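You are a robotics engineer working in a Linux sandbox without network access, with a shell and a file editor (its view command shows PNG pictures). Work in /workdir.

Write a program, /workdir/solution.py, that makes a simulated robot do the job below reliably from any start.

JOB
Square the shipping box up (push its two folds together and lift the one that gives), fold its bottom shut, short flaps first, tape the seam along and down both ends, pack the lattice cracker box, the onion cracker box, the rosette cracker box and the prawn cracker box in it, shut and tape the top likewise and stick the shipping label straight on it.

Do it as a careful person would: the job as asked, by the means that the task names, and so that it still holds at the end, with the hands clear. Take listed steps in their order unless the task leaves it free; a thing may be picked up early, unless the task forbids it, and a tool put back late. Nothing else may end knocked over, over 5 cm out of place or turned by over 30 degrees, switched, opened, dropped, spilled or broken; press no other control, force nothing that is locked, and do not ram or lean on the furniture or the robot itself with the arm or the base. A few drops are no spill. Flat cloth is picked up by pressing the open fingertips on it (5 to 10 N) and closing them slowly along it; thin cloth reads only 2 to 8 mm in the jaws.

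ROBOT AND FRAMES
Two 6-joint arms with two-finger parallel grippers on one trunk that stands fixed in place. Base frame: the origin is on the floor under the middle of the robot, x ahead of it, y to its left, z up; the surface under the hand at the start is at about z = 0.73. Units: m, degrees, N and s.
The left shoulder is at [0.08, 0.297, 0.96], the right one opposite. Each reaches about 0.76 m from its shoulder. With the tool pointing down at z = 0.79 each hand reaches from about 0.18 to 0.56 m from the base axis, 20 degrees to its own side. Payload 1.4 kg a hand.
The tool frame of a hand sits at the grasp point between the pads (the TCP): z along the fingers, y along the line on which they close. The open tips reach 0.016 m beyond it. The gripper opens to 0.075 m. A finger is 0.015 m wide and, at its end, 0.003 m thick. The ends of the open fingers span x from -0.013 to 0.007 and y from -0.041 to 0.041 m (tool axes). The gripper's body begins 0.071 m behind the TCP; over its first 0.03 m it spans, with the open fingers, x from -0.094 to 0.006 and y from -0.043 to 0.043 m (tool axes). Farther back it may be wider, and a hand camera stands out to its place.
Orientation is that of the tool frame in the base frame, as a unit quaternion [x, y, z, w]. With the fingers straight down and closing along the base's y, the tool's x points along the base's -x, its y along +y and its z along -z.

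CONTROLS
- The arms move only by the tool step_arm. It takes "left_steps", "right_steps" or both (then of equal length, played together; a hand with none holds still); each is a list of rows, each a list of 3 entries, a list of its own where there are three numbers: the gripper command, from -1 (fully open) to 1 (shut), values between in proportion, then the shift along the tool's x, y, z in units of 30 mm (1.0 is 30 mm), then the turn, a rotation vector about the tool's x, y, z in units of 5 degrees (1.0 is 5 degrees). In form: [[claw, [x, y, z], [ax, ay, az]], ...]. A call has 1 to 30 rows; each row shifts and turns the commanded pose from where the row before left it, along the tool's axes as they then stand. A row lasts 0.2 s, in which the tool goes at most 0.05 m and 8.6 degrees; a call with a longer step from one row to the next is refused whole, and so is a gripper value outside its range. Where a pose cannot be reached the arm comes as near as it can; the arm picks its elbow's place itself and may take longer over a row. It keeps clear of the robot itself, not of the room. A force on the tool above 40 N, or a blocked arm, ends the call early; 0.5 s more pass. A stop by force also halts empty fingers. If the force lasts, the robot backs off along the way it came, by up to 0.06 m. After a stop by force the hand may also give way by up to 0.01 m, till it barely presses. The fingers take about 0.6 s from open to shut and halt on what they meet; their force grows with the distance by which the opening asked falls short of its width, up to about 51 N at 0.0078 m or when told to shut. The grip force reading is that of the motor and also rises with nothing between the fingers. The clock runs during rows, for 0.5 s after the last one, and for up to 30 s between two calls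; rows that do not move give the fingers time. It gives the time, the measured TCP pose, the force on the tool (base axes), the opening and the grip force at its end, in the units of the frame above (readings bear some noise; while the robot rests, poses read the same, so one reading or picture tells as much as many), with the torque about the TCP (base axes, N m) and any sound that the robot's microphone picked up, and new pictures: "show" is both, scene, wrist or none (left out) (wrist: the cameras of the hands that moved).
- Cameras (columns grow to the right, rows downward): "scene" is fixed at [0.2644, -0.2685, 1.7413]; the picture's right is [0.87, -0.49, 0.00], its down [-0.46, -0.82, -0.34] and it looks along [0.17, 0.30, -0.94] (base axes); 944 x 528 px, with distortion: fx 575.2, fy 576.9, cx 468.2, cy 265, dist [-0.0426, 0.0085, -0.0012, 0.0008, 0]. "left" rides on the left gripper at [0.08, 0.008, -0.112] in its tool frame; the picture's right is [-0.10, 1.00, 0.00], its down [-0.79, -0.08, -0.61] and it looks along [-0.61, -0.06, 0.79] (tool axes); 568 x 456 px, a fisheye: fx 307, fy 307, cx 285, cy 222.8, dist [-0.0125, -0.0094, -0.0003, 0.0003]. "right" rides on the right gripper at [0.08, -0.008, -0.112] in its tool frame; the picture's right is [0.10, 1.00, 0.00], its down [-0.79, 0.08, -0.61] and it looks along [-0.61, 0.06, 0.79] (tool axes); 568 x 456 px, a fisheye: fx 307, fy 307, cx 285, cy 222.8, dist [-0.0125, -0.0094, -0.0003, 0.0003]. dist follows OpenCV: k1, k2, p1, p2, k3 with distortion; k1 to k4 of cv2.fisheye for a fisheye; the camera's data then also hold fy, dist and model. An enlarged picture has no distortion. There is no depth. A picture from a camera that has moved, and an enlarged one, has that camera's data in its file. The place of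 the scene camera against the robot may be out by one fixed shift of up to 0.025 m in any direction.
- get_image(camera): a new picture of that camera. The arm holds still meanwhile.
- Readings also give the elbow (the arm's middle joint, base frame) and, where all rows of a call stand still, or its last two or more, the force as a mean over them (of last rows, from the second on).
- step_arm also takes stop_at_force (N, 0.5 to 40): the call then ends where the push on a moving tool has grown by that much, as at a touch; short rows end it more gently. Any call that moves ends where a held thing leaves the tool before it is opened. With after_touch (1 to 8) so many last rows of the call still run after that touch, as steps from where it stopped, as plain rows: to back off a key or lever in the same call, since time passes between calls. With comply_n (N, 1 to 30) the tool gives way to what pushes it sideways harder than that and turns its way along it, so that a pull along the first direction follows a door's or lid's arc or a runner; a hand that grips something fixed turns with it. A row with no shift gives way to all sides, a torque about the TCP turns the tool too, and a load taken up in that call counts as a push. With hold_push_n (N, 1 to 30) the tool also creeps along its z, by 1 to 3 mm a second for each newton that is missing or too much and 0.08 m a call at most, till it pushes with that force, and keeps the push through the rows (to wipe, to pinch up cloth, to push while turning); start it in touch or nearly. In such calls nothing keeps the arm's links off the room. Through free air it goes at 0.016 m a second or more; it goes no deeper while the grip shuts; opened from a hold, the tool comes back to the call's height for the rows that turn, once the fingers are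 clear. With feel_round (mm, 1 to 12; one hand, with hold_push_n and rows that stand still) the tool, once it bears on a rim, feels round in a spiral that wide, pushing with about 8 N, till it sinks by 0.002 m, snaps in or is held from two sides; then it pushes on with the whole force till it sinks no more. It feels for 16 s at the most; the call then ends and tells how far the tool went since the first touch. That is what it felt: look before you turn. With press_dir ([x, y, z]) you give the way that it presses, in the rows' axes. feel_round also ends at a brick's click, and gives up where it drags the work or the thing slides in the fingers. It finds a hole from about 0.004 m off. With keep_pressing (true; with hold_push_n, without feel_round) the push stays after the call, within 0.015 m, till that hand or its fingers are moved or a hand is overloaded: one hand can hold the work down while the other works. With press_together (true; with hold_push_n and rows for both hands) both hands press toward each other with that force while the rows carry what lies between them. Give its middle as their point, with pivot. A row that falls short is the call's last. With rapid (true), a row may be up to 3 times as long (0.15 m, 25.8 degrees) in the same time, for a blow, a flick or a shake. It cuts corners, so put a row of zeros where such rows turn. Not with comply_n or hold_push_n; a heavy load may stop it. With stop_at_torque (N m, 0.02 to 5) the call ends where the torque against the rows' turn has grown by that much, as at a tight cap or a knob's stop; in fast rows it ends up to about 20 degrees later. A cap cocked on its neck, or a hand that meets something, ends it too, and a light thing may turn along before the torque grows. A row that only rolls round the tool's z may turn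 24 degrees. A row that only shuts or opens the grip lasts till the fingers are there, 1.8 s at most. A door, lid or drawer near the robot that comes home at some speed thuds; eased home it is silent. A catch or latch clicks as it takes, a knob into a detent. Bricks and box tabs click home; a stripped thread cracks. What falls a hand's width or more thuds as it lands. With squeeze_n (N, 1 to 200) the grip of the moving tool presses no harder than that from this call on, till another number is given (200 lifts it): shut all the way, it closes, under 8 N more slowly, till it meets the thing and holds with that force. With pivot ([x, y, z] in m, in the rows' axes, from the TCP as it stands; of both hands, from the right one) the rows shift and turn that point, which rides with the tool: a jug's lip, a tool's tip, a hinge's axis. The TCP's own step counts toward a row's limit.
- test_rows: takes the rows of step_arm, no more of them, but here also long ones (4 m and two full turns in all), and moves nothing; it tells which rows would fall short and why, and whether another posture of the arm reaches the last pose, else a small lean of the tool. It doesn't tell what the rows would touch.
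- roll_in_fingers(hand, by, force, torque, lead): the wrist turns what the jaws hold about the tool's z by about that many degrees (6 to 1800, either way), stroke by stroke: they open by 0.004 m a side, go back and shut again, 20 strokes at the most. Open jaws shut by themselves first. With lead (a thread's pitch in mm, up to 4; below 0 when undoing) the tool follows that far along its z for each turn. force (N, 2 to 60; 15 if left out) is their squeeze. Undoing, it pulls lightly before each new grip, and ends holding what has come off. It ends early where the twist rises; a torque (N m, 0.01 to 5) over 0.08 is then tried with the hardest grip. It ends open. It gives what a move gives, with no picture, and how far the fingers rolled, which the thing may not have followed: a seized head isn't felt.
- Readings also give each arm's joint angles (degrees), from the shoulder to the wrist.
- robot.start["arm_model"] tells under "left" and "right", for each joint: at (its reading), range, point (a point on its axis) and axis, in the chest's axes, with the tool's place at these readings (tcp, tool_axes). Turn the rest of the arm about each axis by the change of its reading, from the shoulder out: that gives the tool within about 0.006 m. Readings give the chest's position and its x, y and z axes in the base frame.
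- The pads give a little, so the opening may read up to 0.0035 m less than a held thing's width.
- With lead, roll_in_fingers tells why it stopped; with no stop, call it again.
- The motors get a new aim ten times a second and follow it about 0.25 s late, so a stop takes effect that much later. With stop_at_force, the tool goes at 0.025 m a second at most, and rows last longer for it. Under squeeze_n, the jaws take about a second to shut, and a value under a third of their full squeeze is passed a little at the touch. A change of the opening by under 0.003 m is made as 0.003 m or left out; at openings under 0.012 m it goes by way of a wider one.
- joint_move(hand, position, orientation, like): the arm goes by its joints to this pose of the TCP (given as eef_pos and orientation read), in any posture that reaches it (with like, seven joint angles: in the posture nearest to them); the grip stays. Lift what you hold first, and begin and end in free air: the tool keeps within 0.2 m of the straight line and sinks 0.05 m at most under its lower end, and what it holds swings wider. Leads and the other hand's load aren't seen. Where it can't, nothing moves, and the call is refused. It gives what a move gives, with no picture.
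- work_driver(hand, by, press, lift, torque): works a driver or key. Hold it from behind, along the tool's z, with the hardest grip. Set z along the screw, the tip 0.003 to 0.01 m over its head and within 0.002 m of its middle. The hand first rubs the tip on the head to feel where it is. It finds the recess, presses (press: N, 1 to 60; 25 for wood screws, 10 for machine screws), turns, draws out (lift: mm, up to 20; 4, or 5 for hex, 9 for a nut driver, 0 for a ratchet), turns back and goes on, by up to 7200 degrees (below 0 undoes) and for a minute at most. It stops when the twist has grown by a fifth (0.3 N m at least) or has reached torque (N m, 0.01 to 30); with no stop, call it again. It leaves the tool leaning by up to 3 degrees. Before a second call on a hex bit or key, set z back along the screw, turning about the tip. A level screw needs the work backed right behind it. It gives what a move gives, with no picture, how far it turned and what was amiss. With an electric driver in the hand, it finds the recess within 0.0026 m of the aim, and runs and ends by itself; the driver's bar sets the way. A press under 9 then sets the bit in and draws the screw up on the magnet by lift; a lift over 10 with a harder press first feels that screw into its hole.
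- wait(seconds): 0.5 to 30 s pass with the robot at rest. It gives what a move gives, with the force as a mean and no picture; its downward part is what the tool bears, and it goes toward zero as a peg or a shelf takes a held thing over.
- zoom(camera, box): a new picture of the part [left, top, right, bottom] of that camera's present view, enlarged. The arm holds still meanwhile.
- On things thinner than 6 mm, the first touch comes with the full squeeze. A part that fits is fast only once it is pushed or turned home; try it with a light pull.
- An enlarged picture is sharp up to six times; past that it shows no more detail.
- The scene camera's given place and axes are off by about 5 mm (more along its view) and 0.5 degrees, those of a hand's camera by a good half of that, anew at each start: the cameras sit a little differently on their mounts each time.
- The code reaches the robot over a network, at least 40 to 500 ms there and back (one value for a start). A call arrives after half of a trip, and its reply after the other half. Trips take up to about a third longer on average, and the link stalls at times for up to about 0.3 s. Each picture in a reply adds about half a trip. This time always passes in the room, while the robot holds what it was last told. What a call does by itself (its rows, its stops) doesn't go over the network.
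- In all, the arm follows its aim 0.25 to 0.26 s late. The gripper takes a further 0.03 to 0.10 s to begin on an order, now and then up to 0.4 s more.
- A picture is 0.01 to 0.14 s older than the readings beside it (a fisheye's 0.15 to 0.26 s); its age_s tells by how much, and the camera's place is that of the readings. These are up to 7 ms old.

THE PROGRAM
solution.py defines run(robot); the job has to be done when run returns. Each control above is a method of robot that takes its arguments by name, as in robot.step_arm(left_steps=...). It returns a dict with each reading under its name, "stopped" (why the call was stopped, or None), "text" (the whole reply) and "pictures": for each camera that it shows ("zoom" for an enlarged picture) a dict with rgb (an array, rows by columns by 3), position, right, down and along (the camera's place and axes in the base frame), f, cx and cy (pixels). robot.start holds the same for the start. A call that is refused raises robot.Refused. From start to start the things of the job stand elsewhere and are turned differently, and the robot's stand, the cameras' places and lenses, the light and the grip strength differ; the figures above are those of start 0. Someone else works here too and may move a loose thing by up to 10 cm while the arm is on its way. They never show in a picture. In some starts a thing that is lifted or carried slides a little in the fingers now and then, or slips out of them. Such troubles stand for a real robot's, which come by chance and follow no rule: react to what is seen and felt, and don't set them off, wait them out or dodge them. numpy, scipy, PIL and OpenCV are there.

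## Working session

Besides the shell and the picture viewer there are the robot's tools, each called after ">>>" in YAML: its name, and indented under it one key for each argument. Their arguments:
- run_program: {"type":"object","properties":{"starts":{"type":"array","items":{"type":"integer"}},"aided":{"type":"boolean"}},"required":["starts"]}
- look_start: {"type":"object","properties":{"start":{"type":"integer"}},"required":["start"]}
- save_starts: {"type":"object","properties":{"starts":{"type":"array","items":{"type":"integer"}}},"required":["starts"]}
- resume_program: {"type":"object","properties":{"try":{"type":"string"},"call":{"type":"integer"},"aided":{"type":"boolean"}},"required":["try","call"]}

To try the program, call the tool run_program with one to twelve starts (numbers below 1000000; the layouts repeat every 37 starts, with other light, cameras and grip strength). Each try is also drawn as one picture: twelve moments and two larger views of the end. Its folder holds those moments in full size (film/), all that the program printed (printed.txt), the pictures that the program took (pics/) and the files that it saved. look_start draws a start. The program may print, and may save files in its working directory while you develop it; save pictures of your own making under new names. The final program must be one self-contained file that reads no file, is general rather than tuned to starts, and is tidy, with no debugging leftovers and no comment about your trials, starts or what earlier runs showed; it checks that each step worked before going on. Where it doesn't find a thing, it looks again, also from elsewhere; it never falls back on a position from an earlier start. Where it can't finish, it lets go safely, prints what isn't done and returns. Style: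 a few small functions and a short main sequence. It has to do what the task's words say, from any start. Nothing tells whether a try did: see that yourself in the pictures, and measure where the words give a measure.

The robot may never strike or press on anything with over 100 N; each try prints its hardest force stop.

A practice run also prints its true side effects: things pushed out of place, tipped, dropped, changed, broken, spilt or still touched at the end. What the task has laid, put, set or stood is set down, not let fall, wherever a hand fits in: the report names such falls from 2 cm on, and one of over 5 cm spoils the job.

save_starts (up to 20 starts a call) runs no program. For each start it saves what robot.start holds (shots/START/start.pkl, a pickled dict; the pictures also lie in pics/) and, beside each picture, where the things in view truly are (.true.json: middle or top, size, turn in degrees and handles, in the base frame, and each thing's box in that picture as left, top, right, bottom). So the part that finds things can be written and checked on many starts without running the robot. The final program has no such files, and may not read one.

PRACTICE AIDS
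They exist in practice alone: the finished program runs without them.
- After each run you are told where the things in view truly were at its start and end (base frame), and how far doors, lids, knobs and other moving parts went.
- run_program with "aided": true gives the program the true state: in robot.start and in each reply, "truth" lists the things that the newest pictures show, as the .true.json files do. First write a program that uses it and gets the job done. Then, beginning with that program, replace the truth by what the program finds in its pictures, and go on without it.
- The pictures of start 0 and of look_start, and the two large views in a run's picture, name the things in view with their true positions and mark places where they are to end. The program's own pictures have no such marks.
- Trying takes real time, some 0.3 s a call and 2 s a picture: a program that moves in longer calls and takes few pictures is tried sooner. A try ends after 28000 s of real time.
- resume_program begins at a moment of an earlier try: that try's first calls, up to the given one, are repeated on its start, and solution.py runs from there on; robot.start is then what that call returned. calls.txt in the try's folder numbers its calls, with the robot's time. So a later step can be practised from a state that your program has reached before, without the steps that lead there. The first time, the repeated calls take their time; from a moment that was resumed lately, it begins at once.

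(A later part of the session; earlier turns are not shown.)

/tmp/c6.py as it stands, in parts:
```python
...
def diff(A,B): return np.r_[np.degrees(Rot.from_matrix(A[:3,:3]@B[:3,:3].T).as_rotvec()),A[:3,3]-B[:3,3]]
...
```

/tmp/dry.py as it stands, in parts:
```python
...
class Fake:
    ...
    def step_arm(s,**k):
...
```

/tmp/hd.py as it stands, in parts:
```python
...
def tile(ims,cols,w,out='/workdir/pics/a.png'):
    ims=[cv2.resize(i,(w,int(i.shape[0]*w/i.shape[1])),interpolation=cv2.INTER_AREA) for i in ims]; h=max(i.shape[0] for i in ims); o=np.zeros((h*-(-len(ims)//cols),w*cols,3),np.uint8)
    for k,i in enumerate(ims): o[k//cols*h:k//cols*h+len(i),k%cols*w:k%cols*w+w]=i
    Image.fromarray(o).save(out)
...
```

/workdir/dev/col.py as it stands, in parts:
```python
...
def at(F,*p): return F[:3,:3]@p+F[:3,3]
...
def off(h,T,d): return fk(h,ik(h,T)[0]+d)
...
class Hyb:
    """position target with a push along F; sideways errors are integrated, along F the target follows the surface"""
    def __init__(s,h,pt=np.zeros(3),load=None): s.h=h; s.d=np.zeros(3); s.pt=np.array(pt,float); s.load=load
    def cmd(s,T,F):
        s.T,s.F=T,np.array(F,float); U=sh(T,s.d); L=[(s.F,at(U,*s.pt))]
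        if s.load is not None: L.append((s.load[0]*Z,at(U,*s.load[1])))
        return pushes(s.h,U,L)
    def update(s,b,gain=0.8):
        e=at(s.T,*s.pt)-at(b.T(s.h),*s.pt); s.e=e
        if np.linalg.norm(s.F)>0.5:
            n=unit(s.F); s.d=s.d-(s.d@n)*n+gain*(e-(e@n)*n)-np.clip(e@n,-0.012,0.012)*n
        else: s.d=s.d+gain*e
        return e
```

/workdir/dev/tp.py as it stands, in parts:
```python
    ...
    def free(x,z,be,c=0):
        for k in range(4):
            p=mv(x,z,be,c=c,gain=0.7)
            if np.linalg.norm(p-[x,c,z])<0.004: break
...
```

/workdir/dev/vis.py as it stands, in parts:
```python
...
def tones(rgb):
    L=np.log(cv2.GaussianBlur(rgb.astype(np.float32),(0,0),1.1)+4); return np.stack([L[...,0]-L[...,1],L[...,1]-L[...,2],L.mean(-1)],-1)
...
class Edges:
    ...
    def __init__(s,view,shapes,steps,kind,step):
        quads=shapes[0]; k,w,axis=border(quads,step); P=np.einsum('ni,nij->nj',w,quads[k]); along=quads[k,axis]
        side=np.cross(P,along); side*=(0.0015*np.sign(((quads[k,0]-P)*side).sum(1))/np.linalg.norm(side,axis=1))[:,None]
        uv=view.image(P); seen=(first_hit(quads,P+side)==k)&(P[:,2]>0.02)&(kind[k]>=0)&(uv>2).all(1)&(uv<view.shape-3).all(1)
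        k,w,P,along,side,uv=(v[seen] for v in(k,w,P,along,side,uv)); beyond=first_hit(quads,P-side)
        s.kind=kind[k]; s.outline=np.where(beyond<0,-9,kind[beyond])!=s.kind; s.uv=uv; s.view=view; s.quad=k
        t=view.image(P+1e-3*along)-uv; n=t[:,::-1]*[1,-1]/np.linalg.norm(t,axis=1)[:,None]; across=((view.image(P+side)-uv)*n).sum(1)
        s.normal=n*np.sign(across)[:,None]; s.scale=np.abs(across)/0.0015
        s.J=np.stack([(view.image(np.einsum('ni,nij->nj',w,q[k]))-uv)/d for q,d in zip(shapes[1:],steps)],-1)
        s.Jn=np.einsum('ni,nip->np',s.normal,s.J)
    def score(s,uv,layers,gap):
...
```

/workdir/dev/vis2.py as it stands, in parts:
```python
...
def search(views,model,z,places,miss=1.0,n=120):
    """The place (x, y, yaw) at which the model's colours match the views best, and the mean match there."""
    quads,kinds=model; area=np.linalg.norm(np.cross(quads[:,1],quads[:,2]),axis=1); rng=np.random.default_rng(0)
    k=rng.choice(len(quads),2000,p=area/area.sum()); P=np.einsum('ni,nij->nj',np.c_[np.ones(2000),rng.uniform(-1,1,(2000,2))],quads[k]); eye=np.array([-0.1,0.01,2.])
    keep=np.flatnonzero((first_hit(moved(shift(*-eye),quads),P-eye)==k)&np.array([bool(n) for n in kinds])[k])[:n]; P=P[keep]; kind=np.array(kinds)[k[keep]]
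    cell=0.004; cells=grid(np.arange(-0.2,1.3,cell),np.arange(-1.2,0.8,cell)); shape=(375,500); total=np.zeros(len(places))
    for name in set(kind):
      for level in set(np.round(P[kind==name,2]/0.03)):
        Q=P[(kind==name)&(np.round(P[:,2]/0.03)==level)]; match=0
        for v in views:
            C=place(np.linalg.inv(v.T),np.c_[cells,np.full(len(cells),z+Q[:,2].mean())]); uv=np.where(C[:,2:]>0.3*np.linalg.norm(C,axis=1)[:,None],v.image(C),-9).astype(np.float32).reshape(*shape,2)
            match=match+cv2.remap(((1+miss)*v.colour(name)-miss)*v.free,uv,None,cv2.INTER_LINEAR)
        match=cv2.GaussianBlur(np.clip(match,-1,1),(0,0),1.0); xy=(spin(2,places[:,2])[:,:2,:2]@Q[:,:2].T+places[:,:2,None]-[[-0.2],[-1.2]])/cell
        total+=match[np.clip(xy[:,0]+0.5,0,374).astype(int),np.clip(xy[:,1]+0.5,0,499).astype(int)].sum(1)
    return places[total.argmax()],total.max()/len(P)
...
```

```bash
mkdir -p /workdir/src; cd /workdir/src; cat > a_geometry.py <<'E'
"""Squares up a shipping box, closes and tapes its bottom, packs it, closes and tapes its top and labels it.

Lengths are in metres, angles in degrees, and poses are 4 x 4 matrices in the base frame. In the box's own
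frames x runs along the seam, from its left end to its right end, and y points away from the robot.
"""
import itertools

import cv2
import numpy as np
from scipy.optimize import least_squares
from scipy.spatial.transform import Rotation

X, Y, Z = EYE = np.eye(3)
TABLE = 0.73
OPEN = 0.075
RANDOM = np.random.default_rng(0)


class Trouble(Exception):
    """A step did not have the effect that it should have."""


def check(condition, complaint):
    if not condition:
        raise Trouble(complaint)


# ---------------------------------------------------------------- geometry

def length(v):
    return np.linalg.norm(v, axis=-1)


def unit(v):
    return np.asarray(v, float) / length(v)[..., None]


def grid(*axes):
    return np.stack(np.meshgrid(*axes, indexing="ij"), -1).reshape(-1, len(axes)).astype(float)


def spin(axis, angle):
    """Rotation about coordinate axis 0, 1 or 2; angle may be an array."""
    t, i, j = np.radians(angle), (axis + 1) % 3, (axis + 2) % 3
    R = np.zeros(np.shape(t) + (3, 3))
    R[..., axis, axis] = 1
    R[..., i, i] = R[..., j, j] = np.cos(t)
    R[..., j, i], R[..., i, j] = np.sin(t), -np.sin(t)
    return R


def toward(heading):
    return spin(2, heading)[..., 0]


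def heading_of(T):
    return np.degrees(np.arctan2(T[..., 1, 0], T[..., 0, 0]))


def wrapped(angle, period=360):
    return (angle + period / 2) % period - period / 2


def pose(p=(0, 0, 0), R=EYE):
    T = np.zeros(np.broadcast_shapes(np.shape(p)[:-1], np.shape(R)[:-2]) + (4, 4))
    T[..., :3, :3], T[..., :3, 3], T[..., 3, 3] = R, p, 1
    return T


def level(spot, z):
    """The level frame at height z over a spot (x, y, heading)."""
    spot = np.asarray(spot, float)
    return pose(spot * [1, 1, 0] + z * Z, spin(2, spot[..., 2]))


def spot_of(T):
    return np.array([T[0, 3], T[1, 3], heading_of(T)])


def shifted(T, d):
    return pose(T[..., :3, 3] + d, T[..., :3, :3])


def raised(T, dz):
    return shifted(T, dz * Z)


def backed(T, distance):
    return shifted(T, -distance * T[..., :3, 2])


def nudged(T, change):
    return pose(T[:3, 3] + change[3:], Rotation.from_rotvec(change[:3], degrees=True).as_matrix() @ T[:3, :3])


def difference(A, B):
    """The change that nudges B into A."""
    return np.r_[Rotation.from_matrix(A[:3, :3] @ B[:3, :3].T).as_rotvec(degrees=True), A[:3, 3] - B[:3, 3]]


def blend(A, B, share):
    return nudged(A, share * difference(B, A))


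def inverse(T):
    return np.linalg.inv(T)


def place(T, P):
    """A point, or rows of points, of the frame or frames T in the base frame."""
    if np.ndim(P) == 1:
        return T[..., :3, :3] @ P + T[..., :3, 3]
    return P @ np.swapaxes(T[..., :3, :3], -1, -2) + T[..., None, :3, 3]


def frame(z, x):
    y = unit(np.cross(z, x))
    return np.array([np.cross(y, unit(z)), y, unit(z)]).T


def down(heading=0, pitch=0):
    """Fingers down, then swung by pitch toward the heading."""
    return spin(2, heading) @ spin(1, -np.asarray(pitch)) @ np.diag([-1., 1, -1])


def tip_at(p, R, x=-0.003):
    """The tool pose that has the end of the fingers, at x across their width, at p."""
    return pose(np.asarray(p) - R @ [x, 0, 0.016], R)


def block_gap(centres, radii, block):
    """Distances of spheres from a block, which is a frame and three half sizes."""
    T, half = block
    d = np.abs((centres - T[..., None, :3, 3]) @ T[..., :3, :3]) - half
    return length(np.maximum(d, 0)) + np.minimum(d.max(-1), 0) - radii


E
cat > b_arms.py <<'E'
# ---------------------------------------------------------------- the arms

LIMITS = np.array([[-148, -88, 28.8, -88, 2, -118], [148, 118, 175, 88, 178, 118]])
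STIFFNESS = np.array([80, 80, 80, 10, 10, 10])
WRIST = np.array([0.044, 0, 0.1665])
FINGER = [(0.003, 0.012, 0.004), (-0.009, 0.012, 0.004), (0.002, -0.025, 0.005), (-0.045, -0.025, 0.005),
          (0, -0.055, 0.007), (-0.07, -0.052, 0.006)]
PALM = [(x, y, -0.086, 0.016) for y in (-0.028, 0.028) for x in (-0.079, -0.044, -0.009)] + [
    (-0.044, 0, -0.122, 0.036), (-0.044, 0, -0.1665, 0.04), (0.03, 0, -0.122, 0.012), (0.085, 0, -0.118, 0.022)]
TRUNK = (pose((0, 0, 0.89)), np.array([0.13, 0.36, 0.02]))
STRAIGHT_EDGE, SLANTED_EDGE = 0.007, -0.013


class Arm:
    """One arm. Angles and poses are the true ones: what the motors read plus the offsets found by the camera."""

    def __init__(self, name, side):
        self.name, self.side = name, side
        self.axis = np.array([0.06, 0.3 * side, 0.96])
        self.offset, self.lag, self.miss = np.zeros((3, 6))
        self.jaws = self.width = OPEN
        self.q = self.aim = self.mount = None
        self.adrift = False
        self.carry(None)

    def carry(self, spheres, weight=0., centre=(0, 0, 0), tip=(0, 0, 0.016)):
        """Notes what the hand holds, and the point at which it pushes on things."""
        self.held = np.zeros((0, 4)) if spheres is None else np.array(spheres)
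        self.weight, self.centre, self.tip = weight, np.array(centre), np.array(tip)

    @property
    def pose(self):
        return self.fk(self.q)

    def links(self, q):
        """The joints' places, their axes and the tool pose."""
        s, R, p, places, axes = self.side, EYE, self.axis, [], []
        chain = ((2, -s, (0.02, 0, 0)), (1, 1, (0, 0, 0.264)), (1, 1, (-0.06, 0, 0.245)),
                 (1, 1, (0, 0, 0.074)), (0, -s, (0, 0, 0)), (2, -s, WRIST))
        for i, (axis, sign, step) in enumerate(chain):
            R = R @ spin(axis, sign * (q[..., i] - 90 * (i == 4)))
            places.append(p + 0 * R[..., 0])
            axes.append(sign * R[..., axis])
            p = p + R @ step
        return np.stack(places, -2), np.stack(axes, -2), pose(p, R)

    def fk(self, q):
        return self.links(q)[2]

    def ik(self, T):
        """Joint angles for a pose; out of reach, the elbow's angle runs on below its limit."""
        R, angle = T[..., :3, :3], lambda y, x: np.degrees(np.arctan2(y, x))
        wrist = T[..., :3, 3] - R @ WRIST - self.axis
        swing = angle(wrist[..., 1], wrist[..., 0])
        M = spin(2, -swing) @ R
        pitch = (angle(M[..., 0, 2], M[..., 2, 2]) + 45) % 360 - 45
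        yaw = np.degrees(np.arcsin(np.clip(-M[..., 1, 2], -1, 1)))
        M = spin(0, -yaw) @ spin(1, -pitch) @ M
        r = length(wrist[..., :2]) - 0.02 - 0.074 * np.sin(np.radians(pitch))
        z = wrist[..., 2] - 0.074 * np.cos(np.radians(pitch))
        a, b = 0.264, np.hypot(0.06, 0.245)
        cosine = (r * r + z * z - a * a - b * b) / (2 * a * b)
        bend = np.arccos(np.clip(cosine, -1, 1))
        shoulder = angle(r, z) - angle(b * np.sin(bend), a + b * np.cos(bend))
        elbow = np.degrees(bend) + angle(0.06, 0.245)
        return np.stack([-self.side * swing, shoulder, elbow - 100 * np.maximum(cosine - 1, 0), pitch - shoulder - elbow,
                         90 - self.side * yaw, -self.side * angle(M[..., 1, 0], M[..., 0, 0])], -1)

    def margin(self, T, force=None):
        """Degrees that are left to the nearest joint limit."""
        q = (self.ik(T) if force is None else self.pushing(T, force)) - self.offset
        return np.minimum(q - LIMITS[0], LIMITS[1] - q).min(-1)

    def pushing(self, T, force):
        """The aim at which the soft joints bear the load and push with this force at pose T."""
        q = self.ik(T)
        places, axes, _ = self.links(q)
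        moment = sum(np.cross(place(T, point)[..., None, :] - places, np.asarray(push)[..., None, :])
                     for push, point in ((force, self.tip), (self.weight * Z, self.centre)))
        return q + np.degrees((axes * moment).sum(-1) / STIFFNESS)

    def as_read(self, T):
        """The nearest pose within the joints' limits, as the motors count it."""
        q = self.ik(T) - self.offset
        check(self.margin(T) > -15, "the %s hand cannot reach far enough" % self.name)
        return self.fk(np.clip(q, LIMITS[0] - [-1, -1, 5, -1, -1, -1], LIMITS[1] - 1))

    def spheres(self, T=None, width=None):
        """Centres and radii of spheres that cover the hand, the arm and what it holds."""
        T, y = self.pose if T is None else T, (self.width if width is None else width) / 2 + 0.002
        hand = np.vstack([[(x, s * y, z, r) for s in (-1, 1) for x, z, r in FINGER], PALM])
        places, axes, _ = self.links(self.ik(T))
        shoulder, elbow, knuckle, wrist = (places[..., i, :] for i in (1, 2, 3, 4))
        arm = [wrist - 0.07 * self.side * -axes[..., 4, :], knuckle - 0.04 * self.side * -axes[..., 4, :]]
        arm += [shoulder + k * (elbow - shoulder) for k in (0.3, 0.65, 1)]
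        arm += [elbow + k * (knuckle - elbow) for k in (0.25, 0.5, 0.75, 1)]
        centres = np.concatenate([place(T, hand[:, :3]), np.stack(arm, -2), place(T, self.held[:, :3])], -2)
        return centres, np.r_[hand[:, 3], [0.034] * 2, [0.045] * 3, [0.04] * 4, self.held[:, 3]]

    def clearance(self, T, blocks, width=None, other=None, floor=TABLE):
        centres, radii = self.spheres(T, width)
        gap = centres[..., 2] - radii - floor
        for block in blocks:
            gap = np.minimum(gap, block_gap(centres, radii, block))
        gap = np.minimum(gap, block_gap(centres, np.where(np.isin(range(len(radii)), (24, 25)), -1, radii), TRUNK))
        if other is not None:
            gap = np.minimum(gap, (length(centres[..., None, :] - other[0]) - other[1]).min(-1) - radii - 0.02)
        return gap.min(-1)

    def route(self, goal, blocks, other):
        """Poses that lead to the goal by two via points of the joints, clear of the blocks and the other arm."""
        ends = np.array([self.aim, goal])
        first, last = self.ik(ends)
        width, share = max(self.width, self.jaws), np.linspace(0, 1, 13)[1:, None]
        room = self.clearance(ends, blocks, width, other) - 0.003

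        def cost(vias):
            knots = np.concatenate([np.tile(first, (len(vias), 1, 1)), vias, np.tile(last, (len(vias), 1, 1))], 1)
            T = self.fk((knots[:, :-1, None] * (1 - share) + knots[:, 1:, None] * share).reshape(len(vias), -1, 6))
            P = T[..., :3, 3]
            need = np.minimum(0.035, (room + 0.3 * length(P[:, :, None] - ends[:, :3, 3])).min(-1))
            lack = np.maximum(need - self.clearance(T, blocks, width, other), 0).max(1)
            way = length(np.diff(P, axis=1)).sum(1) + np.abs(np.diff(knots, axis=1)).max(-1).sum(1) / 400
            return 100 * lack + way, lack, T

        vias = np.array([[first + (last - first) * k / 3 for k in (1, 2)]])
        costs, lack, T = cost(vias)
        for count, spread in enumerate((30, 30, 15, 15, 8, 40, 20, 10)):
            if lack[costs.argmin()] < (0.004 if count > 4 else 1e-6 if count == 0 else -1):
                break
            noise = RANDOM.normal(size=(60, 2, 6)) * spread * [0.6, 0.7, 0.7, 1, 1, 1] * (np.arange(60) > 0)[:, None, None]
            vias = np.clip(vias[[costs.argmin()]] + noise, LIMITS[0] + self.offset + 6, LIMITS[1] + self.offset - 6)
            costs, lack, T = cost(vias)
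        return list(T[costs.argmin(), 2::3])


class Rig:
    """Moves the two arms. A goal is a pose, or a pose and the force with which to push there."""

    def __init__(self, robot):
        self.robot, self.heard = robot, ""
        self.left, self.right = self.arms = Arm("left", 1), Arm("right", -1)
        self.read(robot.start)
        for arm in self.arms:
            arm.aim, arm.mount = arm.pose, inverse(arm.pose) @ camera_pose(robot.start["pictures"][arm.name])

    def other(self, arm):
        return self.left if arm is self.right else self.right

    def read(self, reply):
        self.heard += " " + str(reply.get("heard") or "")
        for arm in self.arms:
            T = pose(reply[arm.name + "_eef_pos"], Rotation.from_quat(reply[arm.name + "_orientation"]).as_matrix())
            arm.q, arm.width = arm.ik(T) + arm.offset, reply[arm.name + "_grip_width"]

    def play(self, ways, speed=0.03, turn=6, hold=0, **options):
        """Takes the arms' aims through the poses of their ways, together."""
        aims = {arm: [arm.aim] for arm in ways}
        for i in range(max(map(len, ways.values()))):
            legs = {arm: (aims[arm][-1], way[min(i, len(way) - 1)]) for arm, way in ways.items()}
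            changes = [difference(*leg) for leg in legs.values()]
            rows = int(np.ceil(max(max(length(d[:3]) / turn, length(d[3:]) / speed, 1e-3) for d in changes)))
            for arm, leg in legs.items():
                aims[arm] += [blend(*leg, (k + 1) / rows) for k in range(rows)]
        aims = {arm: way[1:] + way[-1:] * hold for arm, way in aims.items()}
        while any(aims.values()):
            done = self.send({arm: way[:30] for arm, way in aims.items()}, options)
            aims = {arm: way[done:] for arm, way in aims.items()}

    def send(self, ways, options):
        """One call of step_arm; returns how many of its rows are done with."""
        steps = {}
        for arm, way in ways.items():
            T = np.array([arm.as_read(aim) for aim in [arm.aim] + way])
            D = inverse(T[:-1]) @ T[1:]
            turns = Rotation.from_matrix(D[:, :3, :3]).as_rotvec(degrees=True)
            options = dict(options, rapid=True) if length(turns).max() > 8.5 or length(D[:, :3, 3]).max() > 0.049 else options
            steps[arm.name + "_steps"] = [[1 - 2 * arm.jaws / OPEN, list(d / 0.03), list(w / 5)] for d, w in zip(D[:, :3, 3], turns)]
        try:
            reply = self.robot.step_arm(**steps, **options)
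        except self.robot.Refused as refusal:
            raise Trouble("a move was refused: %s" % refusal)
        self.read(reply)
        for arm, way in ways.items():
            lost = reply["stopped"] or arm.name + " hand out of reach" in reply["text"]
            arm.aim, arm.adrift = (arm.pose, True) if lost else (way[-1], arm.adrift)
        if not reply["stopped"]:
            return 30
        check("left the tool" in reply["stopped"], reply["stopped"])
        return 1 + int(np.argmin(sum(length(np.array(way)[:, :3, 3] - arm.pose[:3, 3]) for arm, way in ways.items())))

    def go(self, goals, learn=0., slack=0.04, touching=(), **options):
        """Moves through one goal or a list of goals for each arm.

        With learn, that share of the last miss is added to the aim, up to slack, to make up for the joints'
        friction. For an arm that is touching a surface, the miss along its push is left out of that.
        """
        ways, last = {}, {}
        for arm, way in goals.items():
            way = [g if isinstance(g, tuple) else (g, 0 * Z) for g in (way if isinstance(way, list) else [way])]
            arm.lag = arm.lag + learn * arm.miss if learn else np.zeros(6)
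            T = way[-1][0]
            arm.lag *= min(1, slack / max(length(arm.fk(arm.ik(T) + arm.lag)[:3, 3] - T[:3, 3]), 1e-6))
            arm.lag = np.clip(arm.lag, -15, 15)
            ways[arm], last[arm] = [arm.fk(arm.pushing(T, force) + arm.lag) for T, force in way], way[-1]
        self.play(ways, **options)
        errors = []
        for arm, (T, force) in last.items():
            error = place(T, arm.tip) - place(arm.pose, arm.tip)
            if arm in touching:
                depth = error @ unit(force) * unit(force)
                T, error = shifted(T, -depth), error - depth
            arm.miss = arm.ik(T) - arm.q
            errors.append(length(error))
        return max(errors)

    def settle(self, goals, tries=2, tolerance=0.005, learn=1., speed=0.012, **options):
        """Goes to the goals and corrects the aim until the hands are there."""
        for _ in range(tries):
            error = self.go(goals, learn, speed=speed, **options)
            if error < tolerance:
                break
        return error

    def grip(self, arm, width, rows=3, **options):
        arm.jaws = width
        self.play({arm: [arm.aim]}, hold=rows, **options)

    def transit(self, arm, goal, blocks, width=None, speed=0.04):
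        """Goes to a pose in free air by a way that keeps clear of things."""
        arm.jaws = arm.jaws if width is None else width
        self.go({arm: arm.route(goal, blocks, self.other(arm).spheres())}, speed=speed, turn=speed * 180)
        if arm.adrift and not len(arm.held):
            T, q = arm.as_read(arm.aim), arm.ik(arm.aim) - arm.offset
            try:
                self.read(self.robot.joint_move(hand=arm.name, position=list(T[:3, 3]), like=list(np.insert(q, 2, 0)),
                                                orientation=list(Rotation.from_matrix(T[:3, :3]).as_quat())))
            except self.robot.Refused:
                return
            arm.adrift, arm.miss = False, arm.ik(goal) - arm.q


E
cat > c_vision.py <<'E'
# ---------------------------------------------------------------- seeing
# A model is an array of faces, each (middle, half side, half side), and the colour that each face has.

def ramp(v, zero, one):
    return np.clip((v - zero) / (one - zero), 0, 1)


COLOURS = dict(  # of a = ln(red / green), b = ln(green / blue) and v = ln(brightness), each less the table's
    card=lambda a, b, v: ramp(a + 0.5 * b, 0.1, 0.2) * ramp(b, -0.02, 0.06),
    table=lambda a, b, v: ramp(abs(a), 0.12, 0.08) * ramp(b - a, -0.035, -0.01) * ramp(b, 0.25, 0.15) * ramp(v, -0.9, -0.6),
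    beyond=lambda a, b, v: 1 - COLOURS["table"](a, b, v),
    paper=lambda a, b, v: ramp(b - a, -0.04, -0.07) * ramp(abs(a + 0.035), 0.085, 0.05) * ramp(v, -0.8, -0.6),
    band=lambda a, b, v: ramp(b - a, -0.04, -0.08) * ramp(abs(a - 0.11), 0.24, 0.17) * ramp(b, 0.03, -0.02) * ramp(v, -1, -0.7),
    lattice=lambda a, b, v: ramp(a + b, 0.55, 0.8) * ramp(b - 0.5 * a, 0, 0.1),
    onion=lambda a, b, v: ramp(b - a, 0.2, 0.45) * ramp(a, 0, -0.1),
    rosette=lambda a, b, v: ramp(a - b, 0.3, 0.5) * ramp(b, -0.05, -0.15),
    prawn=lambda a, b, v: ramp(-a - b, 0.35, 0.6) * ramp(b, -0.1, -0.25),
    red=lambda a, b, v: ramp(a - np.maximum(b, -2 * b), 0.3, 0.5),
    roll=lambda a, b, v: ramp(a + b, 0.4, 0.6) * ramp(b - 0.5 * a, 0, 0.1),
    dark=lambda a, b, v: ramp(v, -0.7, -1) * ramp(np.hypot(a, b), 0.27, 0.2))


def camera_pose(picture):
    u, _, v = np.linalg.svd(np.array([picture["right"], picture["down"], picture["along"]]).T)
    return pose(picture["position"], u @ v)


class View:
    """A picture, its camera's pose, how uncertain that is, and which pixels the robot leaves free."""

    def __init__(self, picture, T, spread, tone=0.):
        self.picture, self.T, self.spread = picture, T, np.repeat(spread, 3)
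        logs = np.log(cv2.GaussianBlur(picture["rgb"].astype(np.float32), (0, 0), 1.1) + 4)
        self.tones = np.stack([logs[..., 0] - logs[..., 1], logs[..., 1] - logs[..., 2], logs.mean(-1)], -1) - np.float32(tone)
        self.size = np.array(logs.shape[1::-1])
        self.free = np.ones(logs.shape[:2], np.float32)

    def pixels(self, P):
        """Where points, given in the camera's frame, show in the picture."""
        p = self.picture
        k = p.get("dist", np.zeros(5))
        if p.get("model") == "fisheye":
            r = length(P[:, :2]) + 1e-12
            t = np.arctan2(r, P[:, 2])
            xy = P[:, :2] * (t * np.polyval(np.r_[k[::-1], 1], t * t) / r)[:, None]
        else:
            xy = np.clip(P[:, :2] / np.maximum(P[:, 2:], 1e-3), -1.6, 1.6)
            r = (xy * xy).sum(1, keepdims=True)
            xy = xy * (1 + k[0] * r + k[1] * r * r + 2 * xy @ [[k[3]], [k[2]]]) + r * [k[3], k[2]]
        return xy * [p["f"], p.get("fy", p["f"])] + [p["cx"], p["cy"]]

    def hide(self, points):
        P = place(inverse(self.T), points)
        P = P[P[:, 2] > 0.1 * length(P)]
        if len(P) > 2:
            cv2.fillConvexPoly(self.free, cv2.convexHull(self.pixels(P).astype(np.int32)), 0)

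    def hide_arm(self, arm, own):
        """Marks what an arm covers; of the camera's own arm, the gripper and the rim of the lens."""
        centres, radii = arm.spheres()
        parts = [range(18), (18, 19, 22, 23), (20, 21), (24, 25, 26), range(26, 31)] * (not own) + [range(31, len(radii))]
        ball = unit(grid(*[(-1, 1e-3, 1)] * 3))
        for part in map(list, parts):
            self.hide((centres[part, None] + (radii[part, None, None] + 0.012 * (not own)) * ball).reshape(-1, 3))
        if own:
            gap = arm.width / 2
            hulls = [[(x, side * y, z) for back, z, thick in ((-0.015, 0.018, 0.006), (-0.055, -0.025, 0.014), (-0.094, -0.07, 0.03))
                      for x in (0.009, back) for y in (gap - 0.003, gap + thick)] for side in (1, -1)]
            for P in map(np.array, hulls + [grid((0.008, -0.094), (-0.05, 0.05), (-0.069, -0.11))]):
                self.hide(place(self.T @ inverse(arm.mount), ((2 * P[:, None] + P) / 3).reshape(-1, 3)))
            v, u = np.indices(self.free.shape)
            self.free *= np.hypot(u - self.picture["cx"], v - self.picture["cy"]) < 295

    def colour(self, name):
        return COLOURS[name](*np.moveaxis(self.tones, -1, 0)).astype(np.float32)

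    def usable(self, colours):
        """Dark pixels count as hidden by the robot unless something dark is sought."""
        return self.free if "dark" in colours else self.free * (1 - self.colour("dark"))

    def layers(self, colours):
        return [self.colour(name) for name in colours] + [self.tones[..., 2].copy(), self.usable(colours)]


def moved(T, faces):
    out = faces @ T[:3, :3].T
    out[:, 0] += T[:3, 3]
    return out


def first_hit(faces, rays):
    """For each ray from the origin, the face that it meets first, or -1."""
    k = np.linalg.inv(faces.transpose(0, 2, 1) + 1e-9 * EYE) @ rays.T
    inside = (np.abs(k[:, 1:]) < k[:, :1]).all(1)
    return np.where(inside.any(0), np.where(inside, k[:, 0], 0).argmax(0), -1)


def border(faces, step):
    """Points round each face: its number, the weights of its three rows, and the row that runs along there."""
    rows = []
    for (k, face), i, side in itertools.product(enumerate(faces), (1, 2), (-1, 1)):
        n = int(np.clip(2 * length(face[i]) / step, 2, 24))
        along = np.c_[(np.arange(n) + 0.5) / n * 2 - 1, np.full(n, side)]
        rows.append(np.c_[np.full(n, k), np.ones(n), np.roll(along, i - 1, 1), np.full(n, i)])
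    rows = np.vstack(rows)
    return rows[:, 0].astype(int), rows[:, 1:4], rows[:, 4].astype(int)


class Edges:
    """The borders of a model that one view shows, and how their pixels move with the model's parameters."""

    def __init__(self, view, shapes, step, colour, spacing):
        faces = shapes[0]
        k, weights, row = border(faces, spacing)
        P, along = np.einsum("ni,nij->nj", weights, faces[k]), unit(faces[k, row])
        inward = unit(np.cross(P, along))
        inward *= 0.0015 * np.sign(((faces[k, 0] - P) * inward).sum(1, keepdims=True))
        uv = view.pixels(P)
        seen = (first_hit(faces, P + inward) == k) & (P[:, 2] > 0.02) & ((uv > 2) & (uv < view.size - 3)).all(1)
        k, weights, P, along, inward, uv = (v[seen] for v in (k, weights, P, along, inward, uv))
        behind = first_hit(faces, P - inward)
        self.view, self.uv, self.face, self.colour = view, uv, k, colour[k]
        self.outline = (behind < 0) | (colour[behind] != colour[k])
        normal = unit((view.pixels(P + 1e-3 * along) - uv)[:, ::-1] * [1, -1] + 1e-12)
        across = ((view.pixels(P + inward) - uv) * normal).sum(1)
        self.normal, self.scale = normal * np.sign(across)[:, None], np.abs(across) / 0.0015 + 1
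        self.motion = np.stack([(view.pixels(np.einsum("ni,nij->nj", weights, s[k])) - uv) / step for s in shapes[1:]], -1)
        self.slope = np.einsum("ni,nip->np", self.normal, self.motion)

    def strength(self, uv, layers, gap):
        """How much the pixels uv look like these borders."""
        def sample(p):
            p = np.clip(p, 0, self.view.size - 1).astype(np.float32)
            values = np.array([cv2.remap(layer, p, None, cv2.INTER_LINEAR) for layer in layers])
            return np.take_along_axis(values, self.colour[None, None], 0)[0], values[-2], values[-1]

        (inside, light, free), (outside, shade, free_too) = sample(uv + gap * self.normal), sample(uv - gap * self.normal)
        crease = 0.4 * inside * np.minimum(np.abs(light - shade) / 0.15, 1)
        return np.minimum(free, free_too) * np.where(self.outline, inside - outside, crease)


class Fit:
    """Fits shape(x), an array of faces, to views, starting at most reach off.

    Leaves x, the nudges of the cameras, the covariance of both, how many points of the outline were found,
    and their share of those that should have been.
    """

    def __init__(self, shape, colours, guess, spread, views, reach=0.02, spacing=0.012):
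        self.shape, self.views, self.spacing, self.n = shape, views, spacing, len(guess)
        names = sorted(set(colours))
        self.colour = np.array([names.index(name) for name in colours])
        self.guess = np.r_[guess, np.zeros(6 * len(views))]
        self.spread = np.concatenate([spread] + [view.spread for view in views])
        self.state, self.information = np.zeros(len(self.guess)), np.eye(len(self.guess))
        self.layers = {view: view.layers(names) for view in views}
        while reach > 0.002:
            self.scatter(reach)
            reach *= 0.55
        for window in (0.005, 0.004, 0.003, 0.002):
            self.polish(window)
        values = self.guess + self.state * self.spread
        self.x, self.nudges = values[:self.n], values[self.n:].reshape(-1, 6)
        self.covariance = np.linalg.inv(self.information) * np.outer(self.spread, self.spread)

    def edges(self):
        values = self.guess + self.spread * (self.state + 1e-3 * np.eye(len(self.state) + 1, len(self.state), -1))
        shapes = [self.shape(v[:self.n]) for v in values[:self.n + 1]]
        found = []
        for i, view in enumerate(self.views):
            own = self.n + 6 * i + np.arange(6)
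            eyes = [inverse(nudged(view.T, values[j, own])) for j in np.r_[0, own + 1]]
            edge = Edges(view, [moved(eyes[0], s) for s in shapes] + [moved(eye, shapes[0]) for eye in eyes[1:]],
                         1e-3, self.colour, self.spacing)
            columns = np.eye(len(self.state))[np.r_[np.arange(self.n), own]]
            edge.motion, edge.slope = edge.motion @ columns, edge.slope @ columns
            found += [edge] * (len(edge.uv) > 3)
        return found

    def scatter(self, reach):
        """Tries random changes of about this size on blurred pictures and keeps the best."""
        edges = self.edges()
        if not edges:
            return
        slope = np.vstack([e.slope / e.scale[:, None] for e in edges])
        stiffness, modes = np.linalg.eigh(slope.T @ slope / len(slope) * 4 / reach ** 2)
        modes = modes / np.sqrt(1 + np.abs(stiffness)) * (stiffness > 0.05)
        gaps = [max(1.2, 0.3 * reach * np.median(e.scale)) for e in edges]
        blurred = [[cv2.GaussianBlur(m, (0, 0), 0.7 * gap) for m in self.layers[e.view]] for e, gap in zip(edges, gaps)]
        best = np.zeros(len(self.state))
        for size in (1, 0.6, 0.35):
            tries = best + size * RANDOM.normal(size=(300, len(best))) @ modes.T * (np.arange(300) > 0)[:, None]
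            score = sum(e.strength(e.uv + np.moveaxis(e.motion @ tries.T, -1, 0), layers, gap).sum(1)
                        for e, layers, gap in zip(edges, blurred, gaps))
            best = tries[np.argsort(0.004 * len(slope) * ((self.state + tries) ** 2).sum(1) - score)[:8]].mean(0)
        self.state += best

    def polish(self, window):
        """Pulls each border point to the strongest edge beside it, by weighted least squares."""
        self.information, pull = np.eye(len(self.state)), -self.state
        self.hits, self.sought = np.zeros((2, len(self.colour)))
        for e in self.edges():
            offsets = np.linspace(-1, 1, 25)[:, None] * np.maximum(window * e.scale, 2)
            strength = e.strength(e.uv + offsets[..., None] * e.normal, self.layers[e.view], 1.5)
            peak = np.maximum(strength - 0.7 * strength.max(0), 0) + 1e-9
            offset, noise = (peak * offsets).sum(0) / peak.sum(0), 0.7 + 0.001 * e.scale
            weight = np.maximum(strength.max(0), 0) / (1 + (offset / noise / 1.5) ** 2) / noise ** 2 / 3
            self.information += e.slope.T @ (weight[:, None] * e.slope)
            pull = pull + e.slope.T @ (weight * offset)
            u, v = np.clip(e.uv + np.array([[[-3]], [[3]]]) * e.normal, 0, e.view.size - 1).astype(int).T
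            counts = e.outline & (self.layers[e.view][-1][v, u].min(1) > 0.5)
            np.add.at(self.sought, e.face, counts)
            np.add.at(self.hits, e.face, counts & (strength.max(0) > 0.3))
        self.state += np.linalg.solve(self.information, pull)
        self.share = self.hits.sum() / (self.sought.sum() + 5)


def search(views, model, z, spots, penalty=1., samples=120):
    """The spot at which the model's colours, seen from above, match the views best, and the mean match."""
    faces, colours = model
    area, eye, cell, corner = length(np.cross(faces[:, 1], faces[:, 2])), np.array([-0.1, 0.01, 2]), 0.004, [-0.3, -1.2]
    k = RANDOM.choice(len(faces), 3000, p=area / area.sum())
    P = np.einsum("ni,nij->nj", np.c_[np.ones(len(k)), RANDOM.uniform(-1, 1, (len(k), 2))], faces[k])
    top = np.flatnonzero(first_hit(moved(pose(-eye), faces), P - eye) == k)[:samples]
    groups = [(colours[face], round(height / 0.03)) for face, height in zip(k[top], P[top, 2])]
    cells, total = grid(range(400), range(500), [0]) * cell + (corner + [0]), np.zeros(len(spots))
    for group in sorted(set(groups)):
        Q, match = P[top][[g == group for g in groups]], 0
        for view in views:
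            C = place(inverse(view.T), cells + (z + Q[:, 2].mean()) * Z)
            uv = np.where(C[:, 2:] > 0.3 * length(C)[:, None], view.pixels(C), -9).astype(np.float32)
            evidence = ((1 + penalty) * view.colour(group[0]) - penalty) * view.usable(colours)
            match = match + cv2.remap(evidence, uv.reshape(400, 500, 2), None, cv2.INTER_LINEAR)
        match = cv2.GaussianBlur(np.clip(match, -1, 1), (0, 0), 1.0)
        ij = np.round((spin(2, spots[:, 2])[:, :2, :2] @ Q[:, :2].T + (spots[:, :2] - corner)[..., None]) / cell).astype(int)
        total += match[np.clip(ij[:, 0], 0, 399), np.clip(ij[:, 1], 0, 499)].sum(1)
    return spots[total.argmax()], total.max() / len(top)


# ---------------------------------------------------------------- the things' shapes

def brick(half, centre=(0, 0, 0)):
    H = np.diag(half)
    return np.array([[s * H[i] + centre, H[i - 1], H[i - 2]] for i in range(3) for s in (1, -1)])


def sheet(x, y, half_x, half_y, z=0.):
    return np.array([[(x, y, z), half_x * X, half_y * Y]])


def disc(centre, radius):
    return np.array([[centre + 1e-6 * k * Z, radius * toward(30 * k), 0.268 * radius * toward(30 * k + 90)] for k in range(6)])


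def model(*parts):
    return np.vstack([faces for faces, _ in parts]), [colour for faces, colour in parts for _ in faces]


def carton(shear=90, upper=(0, 0, 0, 0), lower=(0, 0, 0, 0)):
    """The box's faces: for the left, right, near and far wall in turn, the wall, its upper and its lower flap."""
    across, faces = toward(shear), []
    walls = ((-0.111 * X, -across, 0.081, 0.047), (0.111 * X, across, 0.081, 0.047),
             (-0.081 * across, X, 0.111, 0.051), (0.081 * across, -X, 0.111, 0.051))
    for (middle, run, half, hinge), *angles in zip(walls, upper, lower):
        faces.append([middle, half * run, hinge * Z])
        for end, (along, inward, _) in zip((Z, -Z), toward(angles)):
            out = 0.04 * (along * end + inward * np.cross(Z, run))
            faces.append([middle + hinge * end + out, (half - 0.003) * run, out])
    return np.array(faces)


def cracker_model(colour):
    return model((np.delete(brick((0.0425, 0.027, 0.019)), 4, 0), colour), (sheet(0, -0.0065, 0.0425, 0.0205, 0.019), colour),
                 (sheet(0, 0.0205, 0.0425, 0.0065, 0.019), "band"))


def rim(x, y):
    return np.vstack([sheet(s * x, 0, 0.03, y) for s in (1, -1)] + [sheet(0, s * y, x, 0.03) for s in (1, -1)])


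CRACKERS = ("lattice", "onion", "rosette", "prawn")
HUB, ROLLER = np.array([0.1225, 0.022, 0]), np.array([0.229, -0.036, 0])
DRUM = np.array([[HUB + 0.054 * toward(a), 0.0145 * toward(a + 90), 0.025 * Z] for a in range(0, 360, 30)])
LEAF = 0.149 * spin(1, 27)[:, 2]
LYING = pose(R=spin(0, 90))
TABLE_RIM = model((rim(0.33, 0.57), "table"), (rim(0.39, 0.63), "beyond"))
THINGS = dict(  # model, height of its frame, and the middle and half sizes of the room that it takes
    table=(model((sheet(0, 0, 0.362, 0.603), "table")), TABLE, (0, 0, -0.02), (0.36, 0.6, 0.02)),
    leaflet=(model(([[LEAF, 0.21 * Y, LEAF]], "paper")), TABLE, (0.1, 0, 0.13), (0.105, 0.215, 0.14)),
    flat=(model((moved(LYING, carton(2)), "card")), 0.7365, (0, 0, 0), (0.192, 0.13, 0.006)),
    label=(model((sheet(0, 0, 0.057, 0.038), "paper"), (brick((0.055, 0.06, 0.037), (0.03, 0, -0.038)), "dark")),
           0.805, (0.015, 0, -0.037), (0.073, 0.061, 0.038)),
    gun=(model((brick((0.064, 0.012, 0.016)), "red"), (disc(HUB + 0.026 * Z, 0.036), "red"),
               (disc(HUB + 0.025 * Z, 0.054), "roll"), (DRUM, "roll")), 0.759, (0.09, 0.012, 0), (0.156, 0.066, 0.03)),
    **{name: (cracker_model(name), 0.749, (0, 0, 0), (0.0425, 0.027, 0.019)) for name in CRACKERS})


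E
```

```text
(no output)
```

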